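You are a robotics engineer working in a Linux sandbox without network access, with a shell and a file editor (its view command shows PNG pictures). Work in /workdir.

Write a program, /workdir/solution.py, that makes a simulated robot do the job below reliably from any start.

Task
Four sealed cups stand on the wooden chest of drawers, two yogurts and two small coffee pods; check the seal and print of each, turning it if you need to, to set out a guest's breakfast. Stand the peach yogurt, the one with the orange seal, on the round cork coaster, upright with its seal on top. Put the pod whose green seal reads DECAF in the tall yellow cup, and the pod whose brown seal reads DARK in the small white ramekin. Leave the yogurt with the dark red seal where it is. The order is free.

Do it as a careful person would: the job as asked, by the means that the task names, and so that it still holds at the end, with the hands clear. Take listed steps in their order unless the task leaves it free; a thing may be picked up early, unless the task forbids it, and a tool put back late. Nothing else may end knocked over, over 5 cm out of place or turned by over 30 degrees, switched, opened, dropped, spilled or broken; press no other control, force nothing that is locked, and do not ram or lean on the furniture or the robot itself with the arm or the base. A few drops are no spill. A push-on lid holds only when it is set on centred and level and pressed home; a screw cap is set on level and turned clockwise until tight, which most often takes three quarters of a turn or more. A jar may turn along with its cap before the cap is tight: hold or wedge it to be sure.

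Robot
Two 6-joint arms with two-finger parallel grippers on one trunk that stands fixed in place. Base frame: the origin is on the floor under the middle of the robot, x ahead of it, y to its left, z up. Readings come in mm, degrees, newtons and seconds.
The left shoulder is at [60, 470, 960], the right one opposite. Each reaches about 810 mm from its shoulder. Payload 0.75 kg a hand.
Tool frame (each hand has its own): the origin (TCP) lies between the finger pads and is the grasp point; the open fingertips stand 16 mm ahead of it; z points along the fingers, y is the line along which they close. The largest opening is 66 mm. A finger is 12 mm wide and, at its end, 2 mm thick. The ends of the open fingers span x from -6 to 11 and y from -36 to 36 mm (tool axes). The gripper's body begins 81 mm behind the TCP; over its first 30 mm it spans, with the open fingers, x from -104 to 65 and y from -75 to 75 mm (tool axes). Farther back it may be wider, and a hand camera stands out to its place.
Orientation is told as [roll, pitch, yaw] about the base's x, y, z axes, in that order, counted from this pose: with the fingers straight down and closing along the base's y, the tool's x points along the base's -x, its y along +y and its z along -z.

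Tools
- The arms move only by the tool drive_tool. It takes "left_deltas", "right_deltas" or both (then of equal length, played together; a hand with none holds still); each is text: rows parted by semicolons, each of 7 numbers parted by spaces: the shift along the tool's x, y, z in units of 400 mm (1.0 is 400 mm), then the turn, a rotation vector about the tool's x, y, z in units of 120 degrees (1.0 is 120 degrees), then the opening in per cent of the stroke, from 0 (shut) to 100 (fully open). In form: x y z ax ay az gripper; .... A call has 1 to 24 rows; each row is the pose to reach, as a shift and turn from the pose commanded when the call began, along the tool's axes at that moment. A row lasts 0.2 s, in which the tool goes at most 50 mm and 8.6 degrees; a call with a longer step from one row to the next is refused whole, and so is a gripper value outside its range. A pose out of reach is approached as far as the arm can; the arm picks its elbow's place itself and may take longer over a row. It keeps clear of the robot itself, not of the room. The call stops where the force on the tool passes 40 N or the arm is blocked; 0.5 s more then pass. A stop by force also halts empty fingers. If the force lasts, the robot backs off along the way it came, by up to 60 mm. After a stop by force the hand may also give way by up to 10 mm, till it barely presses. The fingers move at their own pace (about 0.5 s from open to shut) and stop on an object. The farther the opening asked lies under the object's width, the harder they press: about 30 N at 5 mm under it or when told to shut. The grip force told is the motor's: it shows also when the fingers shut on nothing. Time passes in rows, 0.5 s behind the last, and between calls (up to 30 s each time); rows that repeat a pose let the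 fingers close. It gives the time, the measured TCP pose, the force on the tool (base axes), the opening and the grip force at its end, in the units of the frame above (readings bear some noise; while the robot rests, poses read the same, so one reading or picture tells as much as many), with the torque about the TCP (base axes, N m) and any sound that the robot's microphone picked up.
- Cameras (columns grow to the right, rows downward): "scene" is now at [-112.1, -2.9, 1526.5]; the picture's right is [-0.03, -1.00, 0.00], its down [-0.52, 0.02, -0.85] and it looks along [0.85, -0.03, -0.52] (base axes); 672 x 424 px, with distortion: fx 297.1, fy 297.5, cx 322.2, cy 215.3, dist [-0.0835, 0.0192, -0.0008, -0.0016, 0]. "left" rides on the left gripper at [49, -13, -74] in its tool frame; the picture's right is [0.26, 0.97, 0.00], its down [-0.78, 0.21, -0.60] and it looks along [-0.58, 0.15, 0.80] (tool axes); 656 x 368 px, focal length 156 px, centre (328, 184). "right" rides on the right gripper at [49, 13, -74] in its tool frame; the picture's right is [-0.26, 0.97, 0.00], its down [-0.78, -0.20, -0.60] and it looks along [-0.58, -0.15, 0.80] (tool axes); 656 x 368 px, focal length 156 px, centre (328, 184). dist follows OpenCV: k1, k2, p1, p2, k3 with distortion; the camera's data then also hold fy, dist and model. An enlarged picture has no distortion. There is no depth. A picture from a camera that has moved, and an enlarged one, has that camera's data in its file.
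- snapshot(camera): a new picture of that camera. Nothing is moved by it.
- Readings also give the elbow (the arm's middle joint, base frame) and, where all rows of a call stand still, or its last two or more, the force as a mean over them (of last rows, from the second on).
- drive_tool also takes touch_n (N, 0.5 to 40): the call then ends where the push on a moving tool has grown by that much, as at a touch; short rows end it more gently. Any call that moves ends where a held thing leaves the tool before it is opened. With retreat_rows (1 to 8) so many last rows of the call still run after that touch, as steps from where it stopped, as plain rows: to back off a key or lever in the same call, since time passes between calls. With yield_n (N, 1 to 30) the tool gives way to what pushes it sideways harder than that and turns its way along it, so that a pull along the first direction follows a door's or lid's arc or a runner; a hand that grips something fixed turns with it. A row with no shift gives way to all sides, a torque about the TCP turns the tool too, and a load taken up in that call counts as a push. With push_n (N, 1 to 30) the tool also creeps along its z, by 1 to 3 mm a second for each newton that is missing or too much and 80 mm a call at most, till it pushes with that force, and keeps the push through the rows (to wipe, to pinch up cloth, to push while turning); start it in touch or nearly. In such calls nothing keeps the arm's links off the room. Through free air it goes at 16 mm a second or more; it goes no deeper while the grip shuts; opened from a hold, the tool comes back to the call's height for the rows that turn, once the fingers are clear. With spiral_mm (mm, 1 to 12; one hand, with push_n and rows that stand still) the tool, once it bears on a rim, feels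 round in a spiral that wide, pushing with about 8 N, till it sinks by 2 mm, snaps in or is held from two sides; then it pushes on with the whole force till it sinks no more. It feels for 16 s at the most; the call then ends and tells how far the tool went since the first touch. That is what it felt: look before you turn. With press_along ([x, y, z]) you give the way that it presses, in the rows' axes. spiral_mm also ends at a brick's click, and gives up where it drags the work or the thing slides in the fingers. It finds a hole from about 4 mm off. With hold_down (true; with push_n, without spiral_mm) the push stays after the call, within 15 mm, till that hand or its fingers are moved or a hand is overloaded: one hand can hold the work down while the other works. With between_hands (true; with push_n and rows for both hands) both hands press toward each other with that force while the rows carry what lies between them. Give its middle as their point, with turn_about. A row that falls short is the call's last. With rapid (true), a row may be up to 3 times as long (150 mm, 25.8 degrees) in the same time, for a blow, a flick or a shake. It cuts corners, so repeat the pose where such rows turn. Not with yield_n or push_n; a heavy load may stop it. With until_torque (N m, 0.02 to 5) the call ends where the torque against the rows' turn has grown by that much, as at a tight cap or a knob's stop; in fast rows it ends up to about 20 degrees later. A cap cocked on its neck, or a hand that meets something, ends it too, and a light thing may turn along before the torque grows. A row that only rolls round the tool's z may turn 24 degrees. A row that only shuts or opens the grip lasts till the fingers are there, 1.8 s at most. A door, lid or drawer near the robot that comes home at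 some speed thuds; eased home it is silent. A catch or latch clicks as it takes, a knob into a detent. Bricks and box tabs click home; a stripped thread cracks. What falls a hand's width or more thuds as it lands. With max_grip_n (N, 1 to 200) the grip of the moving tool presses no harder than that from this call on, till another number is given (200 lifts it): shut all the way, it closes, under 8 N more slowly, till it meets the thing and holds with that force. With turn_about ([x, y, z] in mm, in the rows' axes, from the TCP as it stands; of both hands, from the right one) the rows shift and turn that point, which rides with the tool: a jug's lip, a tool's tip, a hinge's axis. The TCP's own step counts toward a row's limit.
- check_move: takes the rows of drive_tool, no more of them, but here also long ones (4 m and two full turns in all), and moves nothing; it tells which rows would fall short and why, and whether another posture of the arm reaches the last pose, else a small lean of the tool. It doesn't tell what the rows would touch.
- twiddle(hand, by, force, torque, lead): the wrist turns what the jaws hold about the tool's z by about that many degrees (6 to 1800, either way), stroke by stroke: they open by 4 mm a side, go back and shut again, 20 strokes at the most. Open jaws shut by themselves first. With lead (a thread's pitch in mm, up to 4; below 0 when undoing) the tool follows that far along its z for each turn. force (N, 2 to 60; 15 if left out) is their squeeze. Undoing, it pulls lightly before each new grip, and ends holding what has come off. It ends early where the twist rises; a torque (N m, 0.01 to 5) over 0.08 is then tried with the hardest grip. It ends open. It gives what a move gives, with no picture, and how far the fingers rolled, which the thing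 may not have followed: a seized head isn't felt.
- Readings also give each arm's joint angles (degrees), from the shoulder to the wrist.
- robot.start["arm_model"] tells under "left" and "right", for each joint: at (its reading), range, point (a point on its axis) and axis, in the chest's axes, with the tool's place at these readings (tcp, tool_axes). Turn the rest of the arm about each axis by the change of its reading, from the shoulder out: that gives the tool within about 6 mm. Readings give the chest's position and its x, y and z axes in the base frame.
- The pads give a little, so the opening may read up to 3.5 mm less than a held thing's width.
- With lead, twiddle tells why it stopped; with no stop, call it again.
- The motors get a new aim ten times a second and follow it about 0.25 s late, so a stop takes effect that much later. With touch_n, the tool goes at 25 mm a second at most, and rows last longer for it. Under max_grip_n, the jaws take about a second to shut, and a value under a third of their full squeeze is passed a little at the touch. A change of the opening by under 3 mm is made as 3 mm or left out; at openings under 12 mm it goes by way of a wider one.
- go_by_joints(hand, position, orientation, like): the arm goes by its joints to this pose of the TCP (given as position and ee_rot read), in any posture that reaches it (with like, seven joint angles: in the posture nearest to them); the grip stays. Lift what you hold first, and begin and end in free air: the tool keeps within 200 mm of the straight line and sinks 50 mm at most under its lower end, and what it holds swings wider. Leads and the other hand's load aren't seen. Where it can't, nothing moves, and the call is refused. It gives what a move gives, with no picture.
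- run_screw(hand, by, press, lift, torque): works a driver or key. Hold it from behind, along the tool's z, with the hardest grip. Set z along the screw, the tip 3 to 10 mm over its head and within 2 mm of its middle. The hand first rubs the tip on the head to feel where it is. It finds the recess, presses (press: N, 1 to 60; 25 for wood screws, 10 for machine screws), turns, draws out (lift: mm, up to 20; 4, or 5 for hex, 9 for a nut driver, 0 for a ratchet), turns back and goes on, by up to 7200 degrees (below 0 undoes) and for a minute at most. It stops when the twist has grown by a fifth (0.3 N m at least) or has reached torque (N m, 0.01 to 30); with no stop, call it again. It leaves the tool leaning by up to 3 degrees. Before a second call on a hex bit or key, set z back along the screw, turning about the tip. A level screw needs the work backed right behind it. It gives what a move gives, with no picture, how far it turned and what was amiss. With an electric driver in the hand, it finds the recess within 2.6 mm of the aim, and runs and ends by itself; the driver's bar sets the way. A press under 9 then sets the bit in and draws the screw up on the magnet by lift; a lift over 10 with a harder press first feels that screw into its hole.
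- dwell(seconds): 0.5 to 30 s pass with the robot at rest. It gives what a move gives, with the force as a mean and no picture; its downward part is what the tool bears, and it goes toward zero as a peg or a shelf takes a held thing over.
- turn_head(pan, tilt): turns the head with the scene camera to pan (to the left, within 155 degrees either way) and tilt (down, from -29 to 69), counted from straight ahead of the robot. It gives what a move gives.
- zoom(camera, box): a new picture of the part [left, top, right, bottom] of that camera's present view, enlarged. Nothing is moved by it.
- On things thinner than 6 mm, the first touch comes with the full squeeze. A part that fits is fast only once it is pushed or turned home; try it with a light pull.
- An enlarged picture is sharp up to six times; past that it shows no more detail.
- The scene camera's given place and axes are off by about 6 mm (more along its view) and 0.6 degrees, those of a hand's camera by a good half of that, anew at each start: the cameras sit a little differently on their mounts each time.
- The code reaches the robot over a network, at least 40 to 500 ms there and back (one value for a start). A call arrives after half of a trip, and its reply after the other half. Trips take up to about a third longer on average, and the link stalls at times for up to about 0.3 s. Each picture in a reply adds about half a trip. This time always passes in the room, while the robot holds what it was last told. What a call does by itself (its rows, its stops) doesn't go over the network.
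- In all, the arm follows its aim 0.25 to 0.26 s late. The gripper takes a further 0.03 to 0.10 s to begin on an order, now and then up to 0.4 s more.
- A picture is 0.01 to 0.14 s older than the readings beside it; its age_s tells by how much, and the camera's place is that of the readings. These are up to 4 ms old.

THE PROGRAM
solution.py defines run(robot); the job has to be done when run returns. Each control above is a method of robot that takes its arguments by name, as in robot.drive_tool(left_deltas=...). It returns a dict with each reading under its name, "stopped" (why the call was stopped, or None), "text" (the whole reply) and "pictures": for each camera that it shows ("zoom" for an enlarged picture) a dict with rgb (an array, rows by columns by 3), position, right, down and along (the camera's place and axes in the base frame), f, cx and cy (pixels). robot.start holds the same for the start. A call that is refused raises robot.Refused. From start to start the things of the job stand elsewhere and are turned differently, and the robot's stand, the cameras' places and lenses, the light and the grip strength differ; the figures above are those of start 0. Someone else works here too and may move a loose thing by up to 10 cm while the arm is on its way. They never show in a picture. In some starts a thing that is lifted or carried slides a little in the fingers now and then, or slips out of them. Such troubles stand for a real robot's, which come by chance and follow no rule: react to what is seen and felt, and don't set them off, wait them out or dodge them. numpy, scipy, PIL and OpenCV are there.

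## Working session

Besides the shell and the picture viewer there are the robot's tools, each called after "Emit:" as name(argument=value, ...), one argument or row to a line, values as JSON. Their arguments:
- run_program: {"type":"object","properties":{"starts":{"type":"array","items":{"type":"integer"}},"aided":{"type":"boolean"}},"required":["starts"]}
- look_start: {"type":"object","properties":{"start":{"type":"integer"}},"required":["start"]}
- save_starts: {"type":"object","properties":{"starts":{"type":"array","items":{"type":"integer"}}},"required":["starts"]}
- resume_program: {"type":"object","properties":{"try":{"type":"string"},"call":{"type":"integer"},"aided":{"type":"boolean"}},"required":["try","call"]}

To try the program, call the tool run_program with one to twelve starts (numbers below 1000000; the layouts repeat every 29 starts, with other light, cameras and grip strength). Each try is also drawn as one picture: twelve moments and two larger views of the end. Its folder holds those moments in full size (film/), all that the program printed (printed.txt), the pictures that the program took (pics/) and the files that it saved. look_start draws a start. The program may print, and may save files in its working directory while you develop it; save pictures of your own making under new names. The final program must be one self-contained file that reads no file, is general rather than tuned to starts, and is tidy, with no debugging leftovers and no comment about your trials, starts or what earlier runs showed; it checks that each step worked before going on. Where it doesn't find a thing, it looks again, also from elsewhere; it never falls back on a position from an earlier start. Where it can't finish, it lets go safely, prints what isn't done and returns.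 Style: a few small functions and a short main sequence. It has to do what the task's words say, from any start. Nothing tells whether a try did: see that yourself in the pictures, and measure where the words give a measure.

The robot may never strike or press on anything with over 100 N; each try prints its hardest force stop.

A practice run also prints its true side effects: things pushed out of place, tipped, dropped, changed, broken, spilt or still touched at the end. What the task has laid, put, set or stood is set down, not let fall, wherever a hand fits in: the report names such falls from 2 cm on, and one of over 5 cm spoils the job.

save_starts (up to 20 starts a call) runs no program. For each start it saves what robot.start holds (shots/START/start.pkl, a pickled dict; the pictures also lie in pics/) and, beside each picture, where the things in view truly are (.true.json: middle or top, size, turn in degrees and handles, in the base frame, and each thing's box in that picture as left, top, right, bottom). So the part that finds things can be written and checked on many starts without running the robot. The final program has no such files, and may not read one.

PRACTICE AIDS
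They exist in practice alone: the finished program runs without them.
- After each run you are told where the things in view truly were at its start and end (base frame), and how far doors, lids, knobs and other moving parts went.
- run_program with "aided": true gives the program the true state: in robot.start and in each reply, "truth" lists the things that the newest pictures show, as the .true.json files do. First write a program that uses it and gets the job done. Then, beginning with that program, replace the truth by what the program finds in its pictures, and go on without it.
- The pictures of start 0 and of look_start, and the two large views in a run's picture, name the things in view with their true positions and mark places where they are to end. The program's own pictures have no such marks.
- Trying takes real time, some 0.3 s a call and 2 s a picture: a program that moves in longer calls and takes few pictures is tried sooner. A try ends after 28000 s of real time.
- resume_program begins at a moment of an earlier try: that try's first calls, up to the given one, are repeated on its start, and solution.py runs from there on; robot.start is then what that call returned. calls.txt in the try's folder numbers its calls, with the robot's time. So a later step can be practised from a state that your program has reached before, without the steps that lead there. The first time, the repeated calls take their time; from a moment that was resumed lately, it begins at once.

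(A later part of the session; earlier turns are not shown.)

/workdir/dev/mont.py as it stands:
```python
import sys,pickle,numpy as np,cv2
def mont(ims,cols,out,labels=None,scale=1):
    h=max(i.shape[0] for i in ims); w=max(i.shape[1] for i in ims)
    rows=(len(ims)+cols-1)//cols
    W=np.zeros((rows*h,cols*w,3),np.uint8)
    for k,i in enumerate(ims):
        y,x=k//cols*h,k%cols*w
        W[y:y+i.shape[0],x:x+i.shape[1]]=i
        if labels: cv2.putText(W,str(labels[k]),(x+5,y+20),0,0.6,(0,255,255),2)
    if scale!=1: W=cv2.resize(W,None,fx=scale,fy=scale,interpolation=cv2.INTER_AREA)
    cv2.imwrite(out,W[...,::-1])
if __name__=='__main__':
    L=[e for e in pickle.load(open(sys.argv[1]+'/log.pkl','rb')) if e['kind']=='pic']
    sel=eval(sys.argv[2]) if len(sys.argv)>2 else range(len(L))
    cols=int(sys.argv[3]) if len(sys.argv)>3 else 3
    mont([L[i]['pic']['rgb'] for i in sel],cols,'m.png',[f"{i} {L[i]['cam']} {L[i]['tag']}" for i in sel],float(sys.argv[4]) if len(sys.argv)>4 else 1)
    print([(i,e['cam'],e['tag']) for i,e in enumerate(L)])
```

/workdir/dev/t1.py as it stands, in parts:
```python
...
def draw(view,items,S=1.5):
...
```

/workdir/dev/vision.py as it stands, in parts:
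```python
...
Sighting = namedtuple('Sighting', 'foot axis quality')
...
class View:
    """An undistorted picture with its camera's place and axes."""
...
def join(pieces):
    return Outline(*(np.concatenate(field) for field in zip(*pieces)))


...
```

Emit:
run_program(
  starts=[0],
  aided=true,
)

```text
start 0: the program ran to its end; ended at 183 s after 124 calls; force stops 0; side effects: none; picture: runs/006_start0/film.png
truly, at the start (base frame, mm): peach yogurt cup middle [360.0, 30.0, 1033.0], turned 90.0 degrees; cork coaster middle [373.0, 130.0, 1004.0], turned 90.0 degrees; decaf coffee pod middle [351.0, 253.0, 1021.0], turned 157.0 degrees; yellow child cup middle [484.0, 24.0, 1043.0], turned -51.0 degrees; dark coffee pod middle [346.0, -187.0, 1021.0], turned 165.0 degrees; ramekin middle [370.0, -70.0, 1021.0], turned 90.0 degrees; orange napkin middle [528.0, 179.0, 1001.0], its own corners [[389.0, 321.0, 1001.0], [386.0, 50.0, 1001.0], [659.0, 42.0, 1001.0], [662.0, 313.0, 1001.0]], 100% lying open; pantry right door middle [305.0, 716.0, 1044.0], turned to 0.0 degrees (shut 0.0, open 100.0); cherry yogurt cup middle [500.0, -150.0, 1033.0], turned 90.0 degrees; blue napkin middle [528.0, -161.0, 1000.0], its own corners [[389.0, -19.0, 1001.0], [386.0, -290.0, 1001.0], [659.0, -298.0, 1002.0], [662.0, -27.0, 1002.0]], 100% lying open
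truly, at the end (base frame, mm): peach yogurt cup middle [372.0, 133.0, 1039.0], turned 99.0 degrees; cork coaster middle [372.0, 130.0, 1003.0], turned 90.0 degrees; yellow child cup middle [481.0, 23.0, 1043.0], turned -46.0 degrees; dark coffee pod middle [370.0, -70.0, 1026.0], turned 172.0 degrees; ramekin middle [370.0, -71.0, 1021.0], turned 90.0 degrees; cherry yogurt cup middle [500.0, -150.0, 1033.0], turned 90.0 degrees; pantry right door middle [305.0, 716.0, 1044.0], turned to 0.0 degrees (shut 0.0, open 100.0); orange napkin middle [527.0, 178.0, 1000.0], its own corners [[388.0, 320.0, 1001.0], [385.0, 49.0, 1001.0], [657.0, 41.0, 1001.0], [662.0, 312.0, 1001.0]], 100% lying open; blue napkin middle [528.0, -161.0, 1000.0], its own corners [[389.0, -19.0, 1001.0], [386.0, -290.0, 1001.0], [659.0, -298.0, 1002.0], [662.0, -27.0, 1002.0]], 100% lying open
truly, parts that move: pantry right door turns from 0 (shut) to 100 (open) degrees: 0 at the start, 0 to 0 on the way, 0 at the end; linen chest top drawer slides from 0 (shut) to 280 (open) mm: 0 at the start, 0 to 0 on the way, 0 at the end; linen chest second drawer slides from 0 (shut) to 280 (open) mm: -0 at the start, -0 to -0 on the way, -0 at the end
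45 foot [ 351.2  250.9 1002.1] miss [ 0.6 -1.5  0.7] twist [ 3.4 -0.4 -3.4]
decaf 0 foot [ 350.9  250.2 1002. ] miss [-0.4 -0.5  0.8] twist [ 3.5 -0.2 -3.5]
gap 43.4
held [  2.9  -2.2 -46.8] [ 0.007 -0.007  1.   ] 0.85 43.4
held [  1.9  -0.2 -45.4] [ 0.01  -0.082  0.997] 0.81 42.6
cup [483.2  19.  997.9] pod [ 491.2   29.9 1098.9]
held [  2.3  -0.9 -46.4] [-0.008 -0.033  0.999] 0.71 42.9
cup [483.   19.4 999.7] pod [ 483.4   18.4 1067.2]
held [  1.5  -0.  -46.1] [-0.004 -0.04   0.999] 0.07 42.9
TROUBLE the cup is not seen from the left hand
{'dark': (array([ 353., -186.]), np.float64(0.82)), 'cherry': (array([ 508., -148.]), np.float64(0.83)), 'ramekin': (array([376., -67.]), np.float64(0.97)), 'peach': (array([365.,  34.]), np.float64(0.73)), 'cup': (array([489.,  27.]), np.float64(0.82)), 'coaster': (array([378., 135.]), np.float64(0.6))}
tilt 33
mount [ 51.26048842  12.1478277  -72.24911036] 0.9807692307692307
dark 80 foot [ 341.4 -188.9 1003.4] miss [-11.6  -3.5   2.1] twist [ 1.4  0.4 -0.9]
dark 45 foot [ 342.4 -189.3 1003. ] miss [ 0.7 -0.2 -0.5] twist [ 1.4  0.3 -0.9]
dark 0 foot [ 343.6 -189.8 1002.4] miss [ 1.3 -0.1 -0.3] twist [ 1.5  0.5 -0.9]
gap 43.9
held [  2.2   2.5 -47.3] [0.013 0.005 1.   ] 0.83 43.9
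held [  2.5   3.4 -47.5] [ 0.004 -0.001  1.   ] 0.83 43.9
ramekin [ 370.1  -71.9 1000.4] pod [ 376.1  -66.6 1052.8]
held [  1.1   1.7 -47.5] [0.029 0.03  0.999] 0.87 43.9
ramekin [ 369.6  -71.7 1000.6] pod [ 368.5  -73.8 1025.5]
held [  2.3   3.4 -47.1] [-0.008 -0.016  1.   ] 0.82 43.9
ramekin [ 369.3  -72.8 1000.7] pod [ 369.5  -71.2 1008.9]
{'dark': (array([382., -69.]), np.float64(0.56)), 'cherry': (array([ 508., -148.]), np.float64(0.83)), 'ramekin': (array([376., -68.]), np.float64(0.99)), 'peach': (array([365.,  34.]), np.float64(0.72)), 'cup': (array([489.,  27.]), np.float64(0.8)), 'coaster': (array([378., 135.]), np.float64(0.6))}
peach 80 foot [353.9  21.1 999.7] miss [-12.3 -13.8  -2.1] twist [ 3.4 -1.1 -3.2]
peach 45 foot [355.4  20.7 999.8] miss [ 1.3 -0.9  0.1] twist [ 3.6 -1.1 -3.5]
peach 0 foot [356.1  22.8 999.4] miss [ 0.1  2.7 -0.1] twist [ 3.4 -1.7 -3.4]
gap 56.4
held [  8.4 -10.3 -22.3] [ 0.027 -0.038  0.999] 0.71 56.4
held [ 12.5 -12.7 -10.3] [-0.04   0.015  0.999] 0.51 56.4
{'dark': (array([382., -69.]), np.float64(0.55)), 'cherry': (array([ 508., -148.]), np.float64(0.81)), 'ramekin': (array([376., -68.]), np.float64(1.0)), 'peach': (array([384., 140.]), np.float64(0.92)), 'cup': (array([488.,  27.]), np.float64(0.93))}
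```

```bash
cd /workdir; head -12 runs/006_start0/printed.txt | cut -c1-400; cat > dev/replay.py <<'E'
import sys,os,json,glob; sys.path.insert(0,'/workdir/dev')
import pickle,numpy as np,cv2
from vision import *
from mont import mont
from t1 import draw
def load(run):
    L=pickle.load(open(run+'/log.pkl','rb')); calls={e['n']:e for e in L if e['kind']=='call'}
    return L,calls
def picture(run,calls,n):
    (k,p),=calls[n]['pics'].items(); p=dict(p); p['rgb']=cv2.imread(f'{run}/pics/{n:03d}_{k}.png')[...,::-1].copy(); return k,p
def view_of(run,calls,e):
    k,p=picture(run,calls,e['n']); v=View(p,e['position'],e['axes']); v.clear=np.unpackbits(e['clear'])[:v.clear.size].reshape(v.clear.shape).copy(); return k,v
if __name__=='__main__':
    run=glob.glob(f'/workdir/runs/{int(sys.argv[1]):03d}_*')[0]; L,calls=load(run)
    sel=eval(sys.argv[2]) if len(sys.argv)>2 else None
    ims=[];lab=[]
    for n,c in calls.items():
        if not c['pics']: continue
        k,p=picture(run,calls,n)
        if (sel is None and k in('scene','zoom')) or (sel is not None and n not in sel): continue
        es=[e for e in L if e['kind']=='locate' and e['n']==n]
        v=view_of(run,calls,es[-1])[1] if es else View(p)
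        im=draw(v,[(e['name'],Sighting(*e['out'])) for e in es if k!='zoom' or e['out'][2]>.4],1.3)
        ims.append(im[:300,190:660].copy() if k in('left','right') and len(sys.argv)<5 else im); lab.append(f"{n} "+' '.join(f"{e['name'][:3]}{e['out'][2]:.2f}" for e in es if k!='zoom' or e['out'][2]>.4))
    cols=int(sys.argv[3]) if len(sys.argv)>3 else 4
    mont(ims,cols,'/workdir/m.png',lab,min(1,1700/cols/max(i.shape[1] for i in ims)))
E
python3 dev/replay.py 6; python3 - <<'E'
import sys; sys.path.insert(0,'/workdir/dev')
from replay import *
L,calls=load('/workdir/runs/006_start0')
last={}
for n,c in calls.items():
    for t in c['r'].get('truth',[]):
        if 'napkin' in t['name'] or 'tilt' not in t: continue
        v=(t['centre'],t['tilt'])
        if last.get(t['name'])!=v: print(n,c['name'],t['name'],v)
        last[t['name']]=v
E
```

```text
{'dark': (array([ 353., -186.]), np.float64(0.8)), 'cherry': (array([ 508., -148.]), np.float64(0.81)), 'ramekin': (array([376., -67.]), np.float64(0.97)), 'peach': (array([365.,  34.]), np.float64(0.72)), 'cup': (array([491.,  27.]), np.float64(0.78)), 'coaster': (array([378., 135.]), np.float64(0.6)), 'decaf': (array([357., 260.]), np.float64(0.92))}
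tilt 45
mount [ 42.33198877  -7.83472447 -68.04125297] 0.9903846153846154
decaf 80 foot [ 350.9  252.5 1000.3] miss [-6.7 -7.7 -3. ] twist [ 3.2 -0.7 -3.2]
decaf 45 foot [ 351.2  250.9 1002.1] miss [ 0.6 -1.5  0.7] twist [ 3.4 -0.4 -3.4]
decaf 0 foot [ 350.9  250.2 1002. ] miss [-0.4 -0.5  0.8] twist [ 3.5 -0.2 -3.5]
gap 43.4
held [  2.9  -2.2 -46.8] [ 0.007 -0.007  1.   ] 0.85 43.4
held [  1.9  -0.2 -45.4] [ 0.01  -0.082  0.997] 0.81 42.6
cup [483.2  19.  997.9] pod [ 491.2   29.9 1098.9]
held [  2.3  -0.9 -46.4] [-0.008 -0.033  0.999] 0.71 42.9
cup [483.   19.4 999.7] pod [ 483.4   18.4 1067.2]
1 turn_head peach yogurt cup ([360.0, 30.0, 1033.0], 0)
1 turn_head cork coaster ([373.0, 130.0, 1004.0], 1)
1 turn_head decaf coffee pod ([351.0, 253.0, 1021.0], 0)
1 turn_head yellow child cup ([484.0, 24.0, 1043.0], 1)
1 turn_head dark coffee pod ([346.0, -187.0, 1021.0], 0)
1 turn_head ramekin ([370.0, -70.0, 1021.0], 1)
1 turn_head cherry yogurt cup ([500.0, -150.0, 1033.0], 0)
21 drive_tool decaf coffee pod ([350.0, 254.0, 1028.0], 1)
23 drive_tool decaf coffee pod ([348.0, 251.0, 1104.0], 1)
24 drive_tool decaf coffee pod ([493.0, 32.0, 1119.0], 2)
25 drive_tool decaf coffee pod ([494.0, 30.0, 1119.0], 2)
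27 drive_tool decaf coffee pod ([488.0, 19.0, 1081.0], 2)
28 drive_tool decaf coffee pod ([486.0, 20.0, 1079.0], 2)
29 drive_tool decaf coffee pod ([485.0, 21.0, 1087.0], 2)
30 snapshot decaf coffee pod ([485.0, 21.0, 1088.0], 2)
31 drive_tool decaf coffee pod ([488.0, 19.0, 1068.0], 2)
31 drive_tool yellow child cup ([484.0, 23.0, 1043.0], 1)
32 drive_tool decaf coffee pod ([487.0, 20.0, 1068.0], 2)
32 drive_tool yellow child cup ([483.0, 24.0, 1043.0], 1)
33 drive_tool decaf coffee pod ([486.0, 21.0, 1068.0], 2)
33 drive_tool yellow child cup ([483.0, 25.0, 1043.0], 1)
34 drive_tool decaf coffee pod ([484.0, 23.0, 1068.0], 3)
34 drive_tool yellow child cup ([481.0, 27.0, 1043.0], 2)
36 drive_tool decaf coffee pod ([479.0, 25.0, 1027.0], 2)
36 drive_tool yellow child cup ([480.0, 22.0, 1044.0], 2)
37 drive_tool decaf coffee pod ([479.0, 25.0, 1026.0], 1)
37 drive_tool yellow child cup ([481.0, 23.0, 1043.0], 1)
55 drive_tool dark coffee pod ([346.0, -186.0, 1021.0], 0)
56 drive_tool dark coffee pod ([344.0, -188.0, 1026.0], 1)
57 snapshot dark coffee pod ([344.0, -188.0, 1027.0], 1)
58 drive_tool dark coffee pod ([344.0, -188.0, 1054.0], 1)
59 drive_tool dark coffee pod ([377.0, -65.0, 1069.0], 0)
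60 drive_tool dark coffee pod ([378.0, -64.0, 1071.0], 0)
62 drive_tool dark coffee pod ([373.0, -67.0, 1036.0], 2)
63 drive_tool dark coffee pod ([372.0, -69.0, 1035.0], 2)
64 drive_tool dark coffee pod ([371.0, -70.0, 1039.0], 3)
65 drive_tool dark coffee pod ([371.0, -70.0, 1044.0], 3)
67 drive_tool dark coffee pod ([373.0, -66.0, 1027.0], 0)
68 drive_tool dark coffee pod ([373.0, -66.0, 1026.0], 0)
68 drive_tool ramekin ([370.0, -70.0, 1021.0], 0)
69 drive_tool dark coffee pod ([373.0, -67.0, 1026.0], 1)
69 drive_tool ramekin ([370.0, -70.0, 1021.0], 1)
70 drive_tool dark coffee pod ([371.0, -68.0, 1027.0], 1)
70 drive_tool ramekin ([370.0, -71.0, 1021.0], 1)
72 drive_tool dark coffee pod ([373.0, -66.0, 1026.0], 0)
72 drive_tool ramekin ([371.0, -70.0, 1020.0], 0)
73 drive_tool dark coffee pod ([372.0, -68.0, 1026.0], 1)
73 drive_tool ramekin ([370.0, -71.0, 1021.0], 1)
74 drive_tool dark coffee pod ([371.0, -68.0, 1026.0], 1)
74 drive_tool ramekin ([371.0, -71.0, 1021.0], 1)
75 drive_tool dark coffee pod ([370.0, -70.0, 1027.0], 1)
76 drive_tool dark coffee pod ([370.0, -71.0, 1027.0], 1)
76 drive_tool ramekin ([370.0, -71.0, 1021.0], 1)
78 drive_tool dark coffee pod ([370.0, -70.0, 1026.0], 1)
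102 drive_tool cork coaster ([372.0, 129.0, 1004.0], 1)
102 drive_tool yellow child cup ([480.0, 23.0, 1043.0], 1)
103 drive_tool peach yogurt cup ([359.0, 31.0, 1033.0], 1)
103 drive_tool yellow child cup ([481.0, 23.0, 1043.0], 1)
104 drive_tool peach yogurt cup ([359.0, 29.0, 1043.0], 1)
105 drive_tool peach yogurt cup ([360.0, 29.0, 1048.0], 1)
107 drive_tool peach yogurt cup ([373.0, 130.0, 1042.0], 0)
108 drive_tool peach yogurt cup ([370.0, 132.0, 1044.0], 0)
109 drive_tool peach yogurt cup ([370.0, 133.0, 1046.0], 1)
110 drive_tool peach yogurt cup ([371.0, 131.0, 1050.0], 0)
111 snapshot peach yogurt cup ([371.0, 131.0, 1051.0], 0)
112 drive_tool peach yogurt cup ([373.0, 134.0, 1044.0], 2)
113 drive_tool peach yogurt cup ([372.0, 133.0, 1041.0], 2)
114 drive_tool peach yogurt cup ([372.0, 133.0, 1040.0], 2)
115 drive_tool peach yogurt cup ([372.0, 133.0, 1039.0], 1)
115 drive_tool cork coaster ([372.0, 130.0, 1003.0], 1)
117 drive_tool peach yogurt cup ([372.0, 133.0, 1039.0], 0)
117 drive_tool cork coaster ([372.0, 130.0, 1003.0], 0)[ WARN:0@0.487] global loadsave.cpp:275 findDecoder imread_('/workdir/runs/006_start0/pics/005_scene.png'): can't open/read file: check file path/integrity
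Traceback (most recent call last):
  File "/workdir/dev/replay.py", line 19, in <module>
    k,p=picture(run,calls,n)
        ~~~~~~~^^^^^^^^^^^^^
  File "/workdir/dev/replay.py", line 10, in picture
    (k,p),=calls[n]['pics'].items(); p=dict(p); p['rgb']=cv2.imread(f'{run}/pics/{n:03d}_{k}.png')[...,::-1].copy(); return k,p
                                                         ~~~~~~~~~~~~~~~~~~~~~~~~~~~~~~~~~~~~~~~~~^^^^^^^^^^
TypeError: 'NoneType' object is not subscriptable
```

View /workdir/m.png

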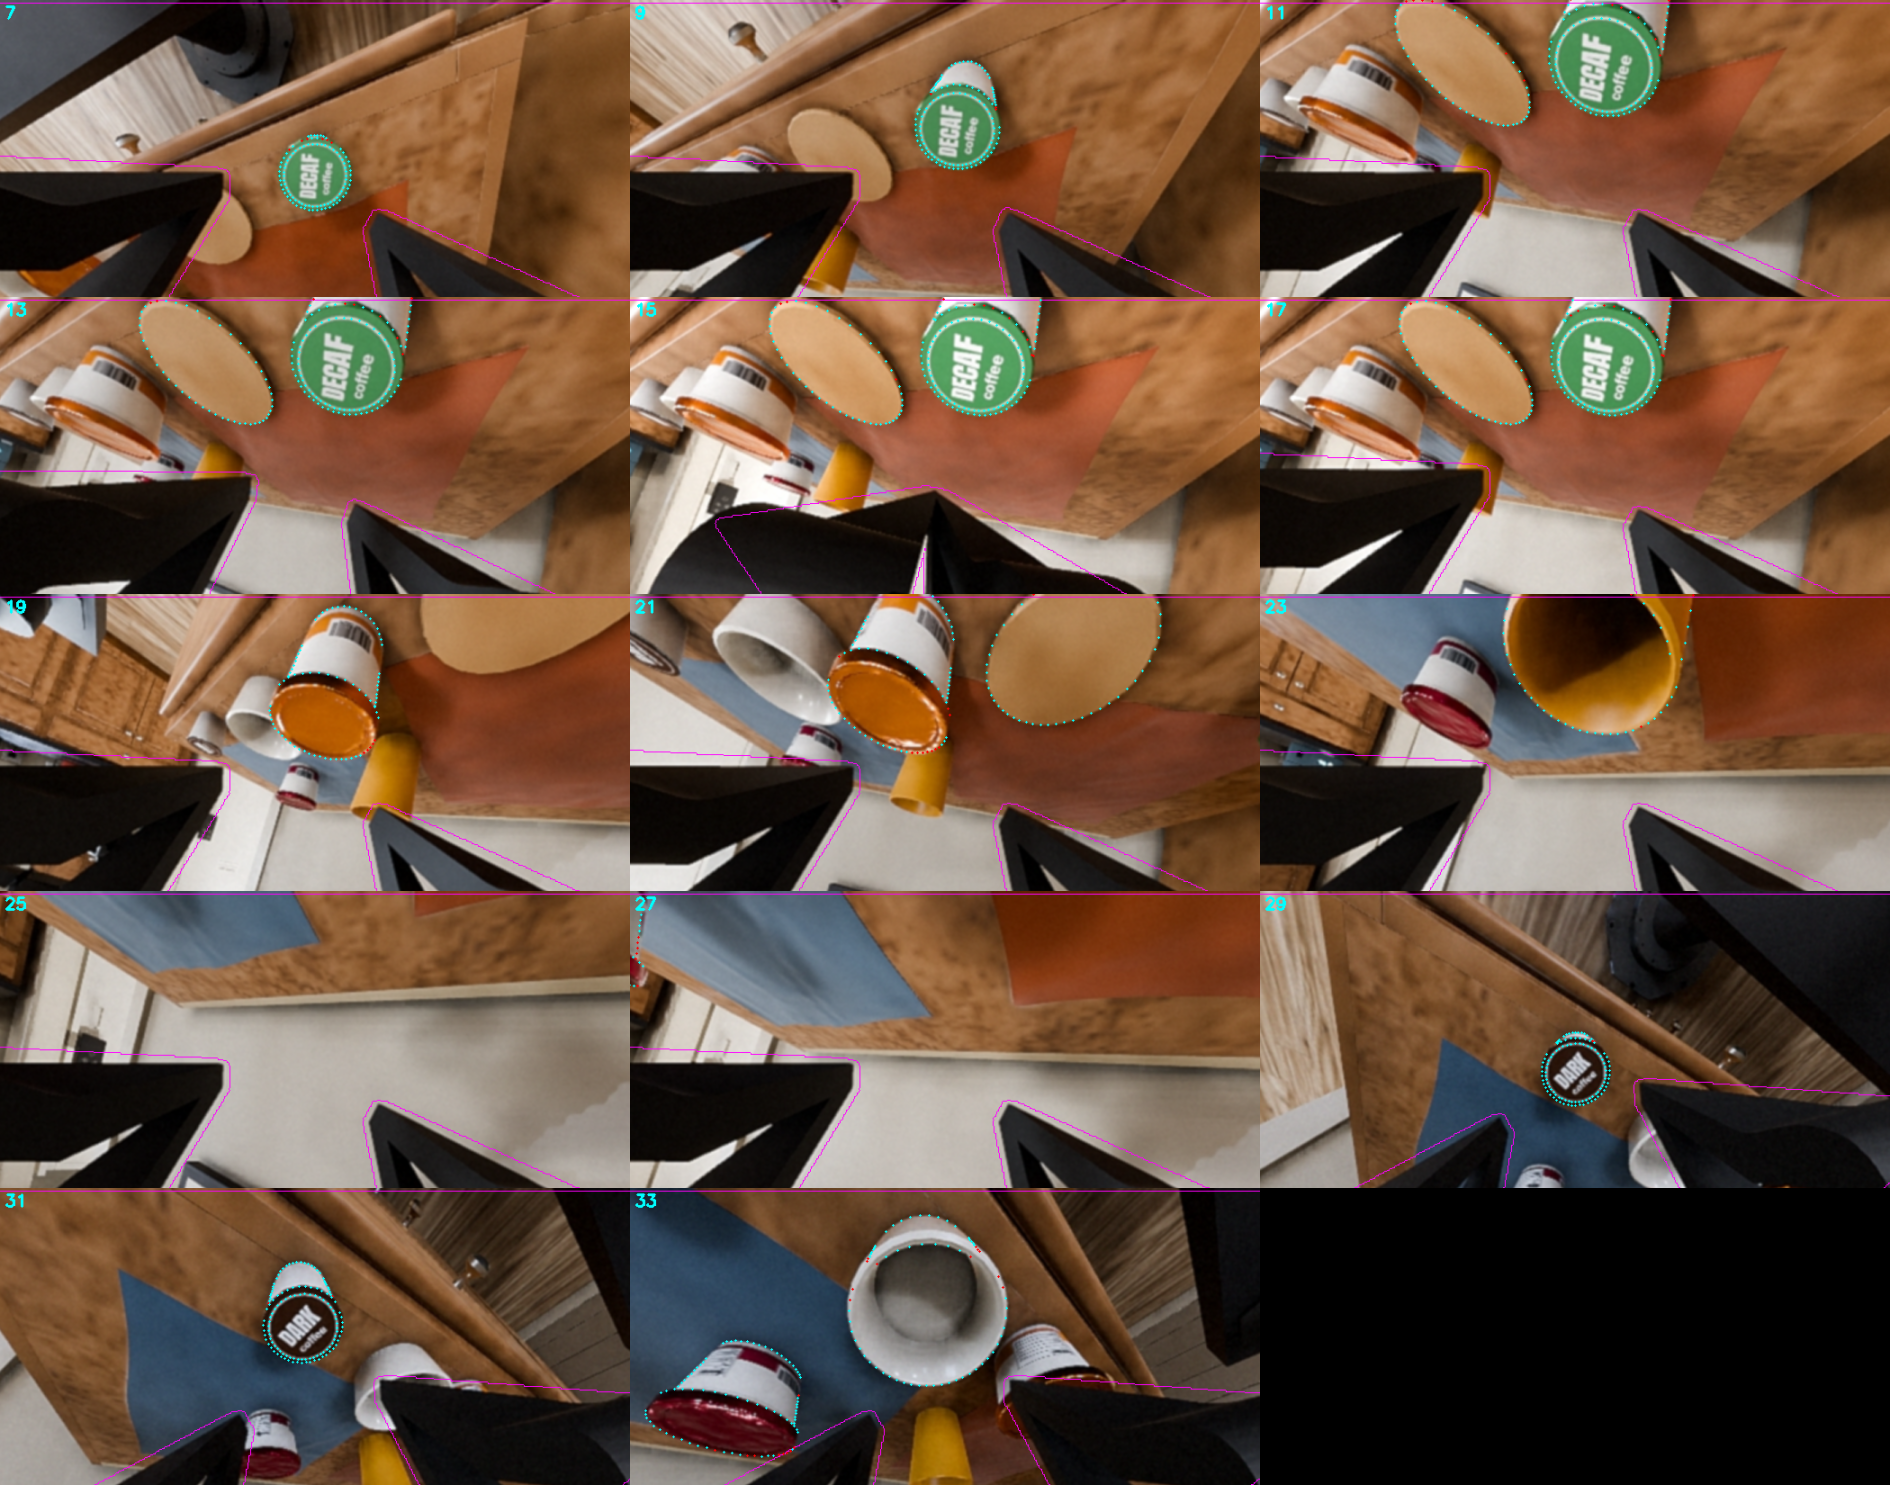

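```bash
cd /workdir; ls runs/006_start0/pics | grep png | tr '\n' ' '; du -sh runs/006_start0; df -h /workdir | tail -1; sed -n 1,12p runs/006_start0/calls.txt
```

```text
000_left.png 000_right.png 000_scene.png 006_scene.png 007_zoom.png 008_zoom.png 009_zoom.png 014_left.png 017_left.png 023_left.png 027_left.png 032_left.png 037_left.png 043_left.png 050_scene.png 051_zoom.png 052_zoom.png 053_zoom.png 058_right.png 061_right.png 066_right.png 070_right.png 075_right.png 081_right.png 087_right.png 094_right.png 098_right.png 101_scene.png 102_zoom.png 103_zoom.png 104_zoom.png 110_left.png 113_left.png 118_left.png 128_left.png 134_left.png 140_left.png 142_left.png 145_scene.png 146_zoom.png 147_zoom.png 148_zoom.png 25M	runs/006_start0
/dev/vda        252G  1.6G   80G   2% /
1 1.2 s turn_head
2 4.6 s drive_tool
3 7.4 s drive_tool
4 9.9 s drive_tool
5 10.0 s snapshot
6 10.2 s zoom
7 13.2 s zoom
8 16.1 s zoom
9 20.4 s drive_tool
10 21.8 s drive_tool
11 21.9 s snapshot
12 23.7 s drive_tool
```

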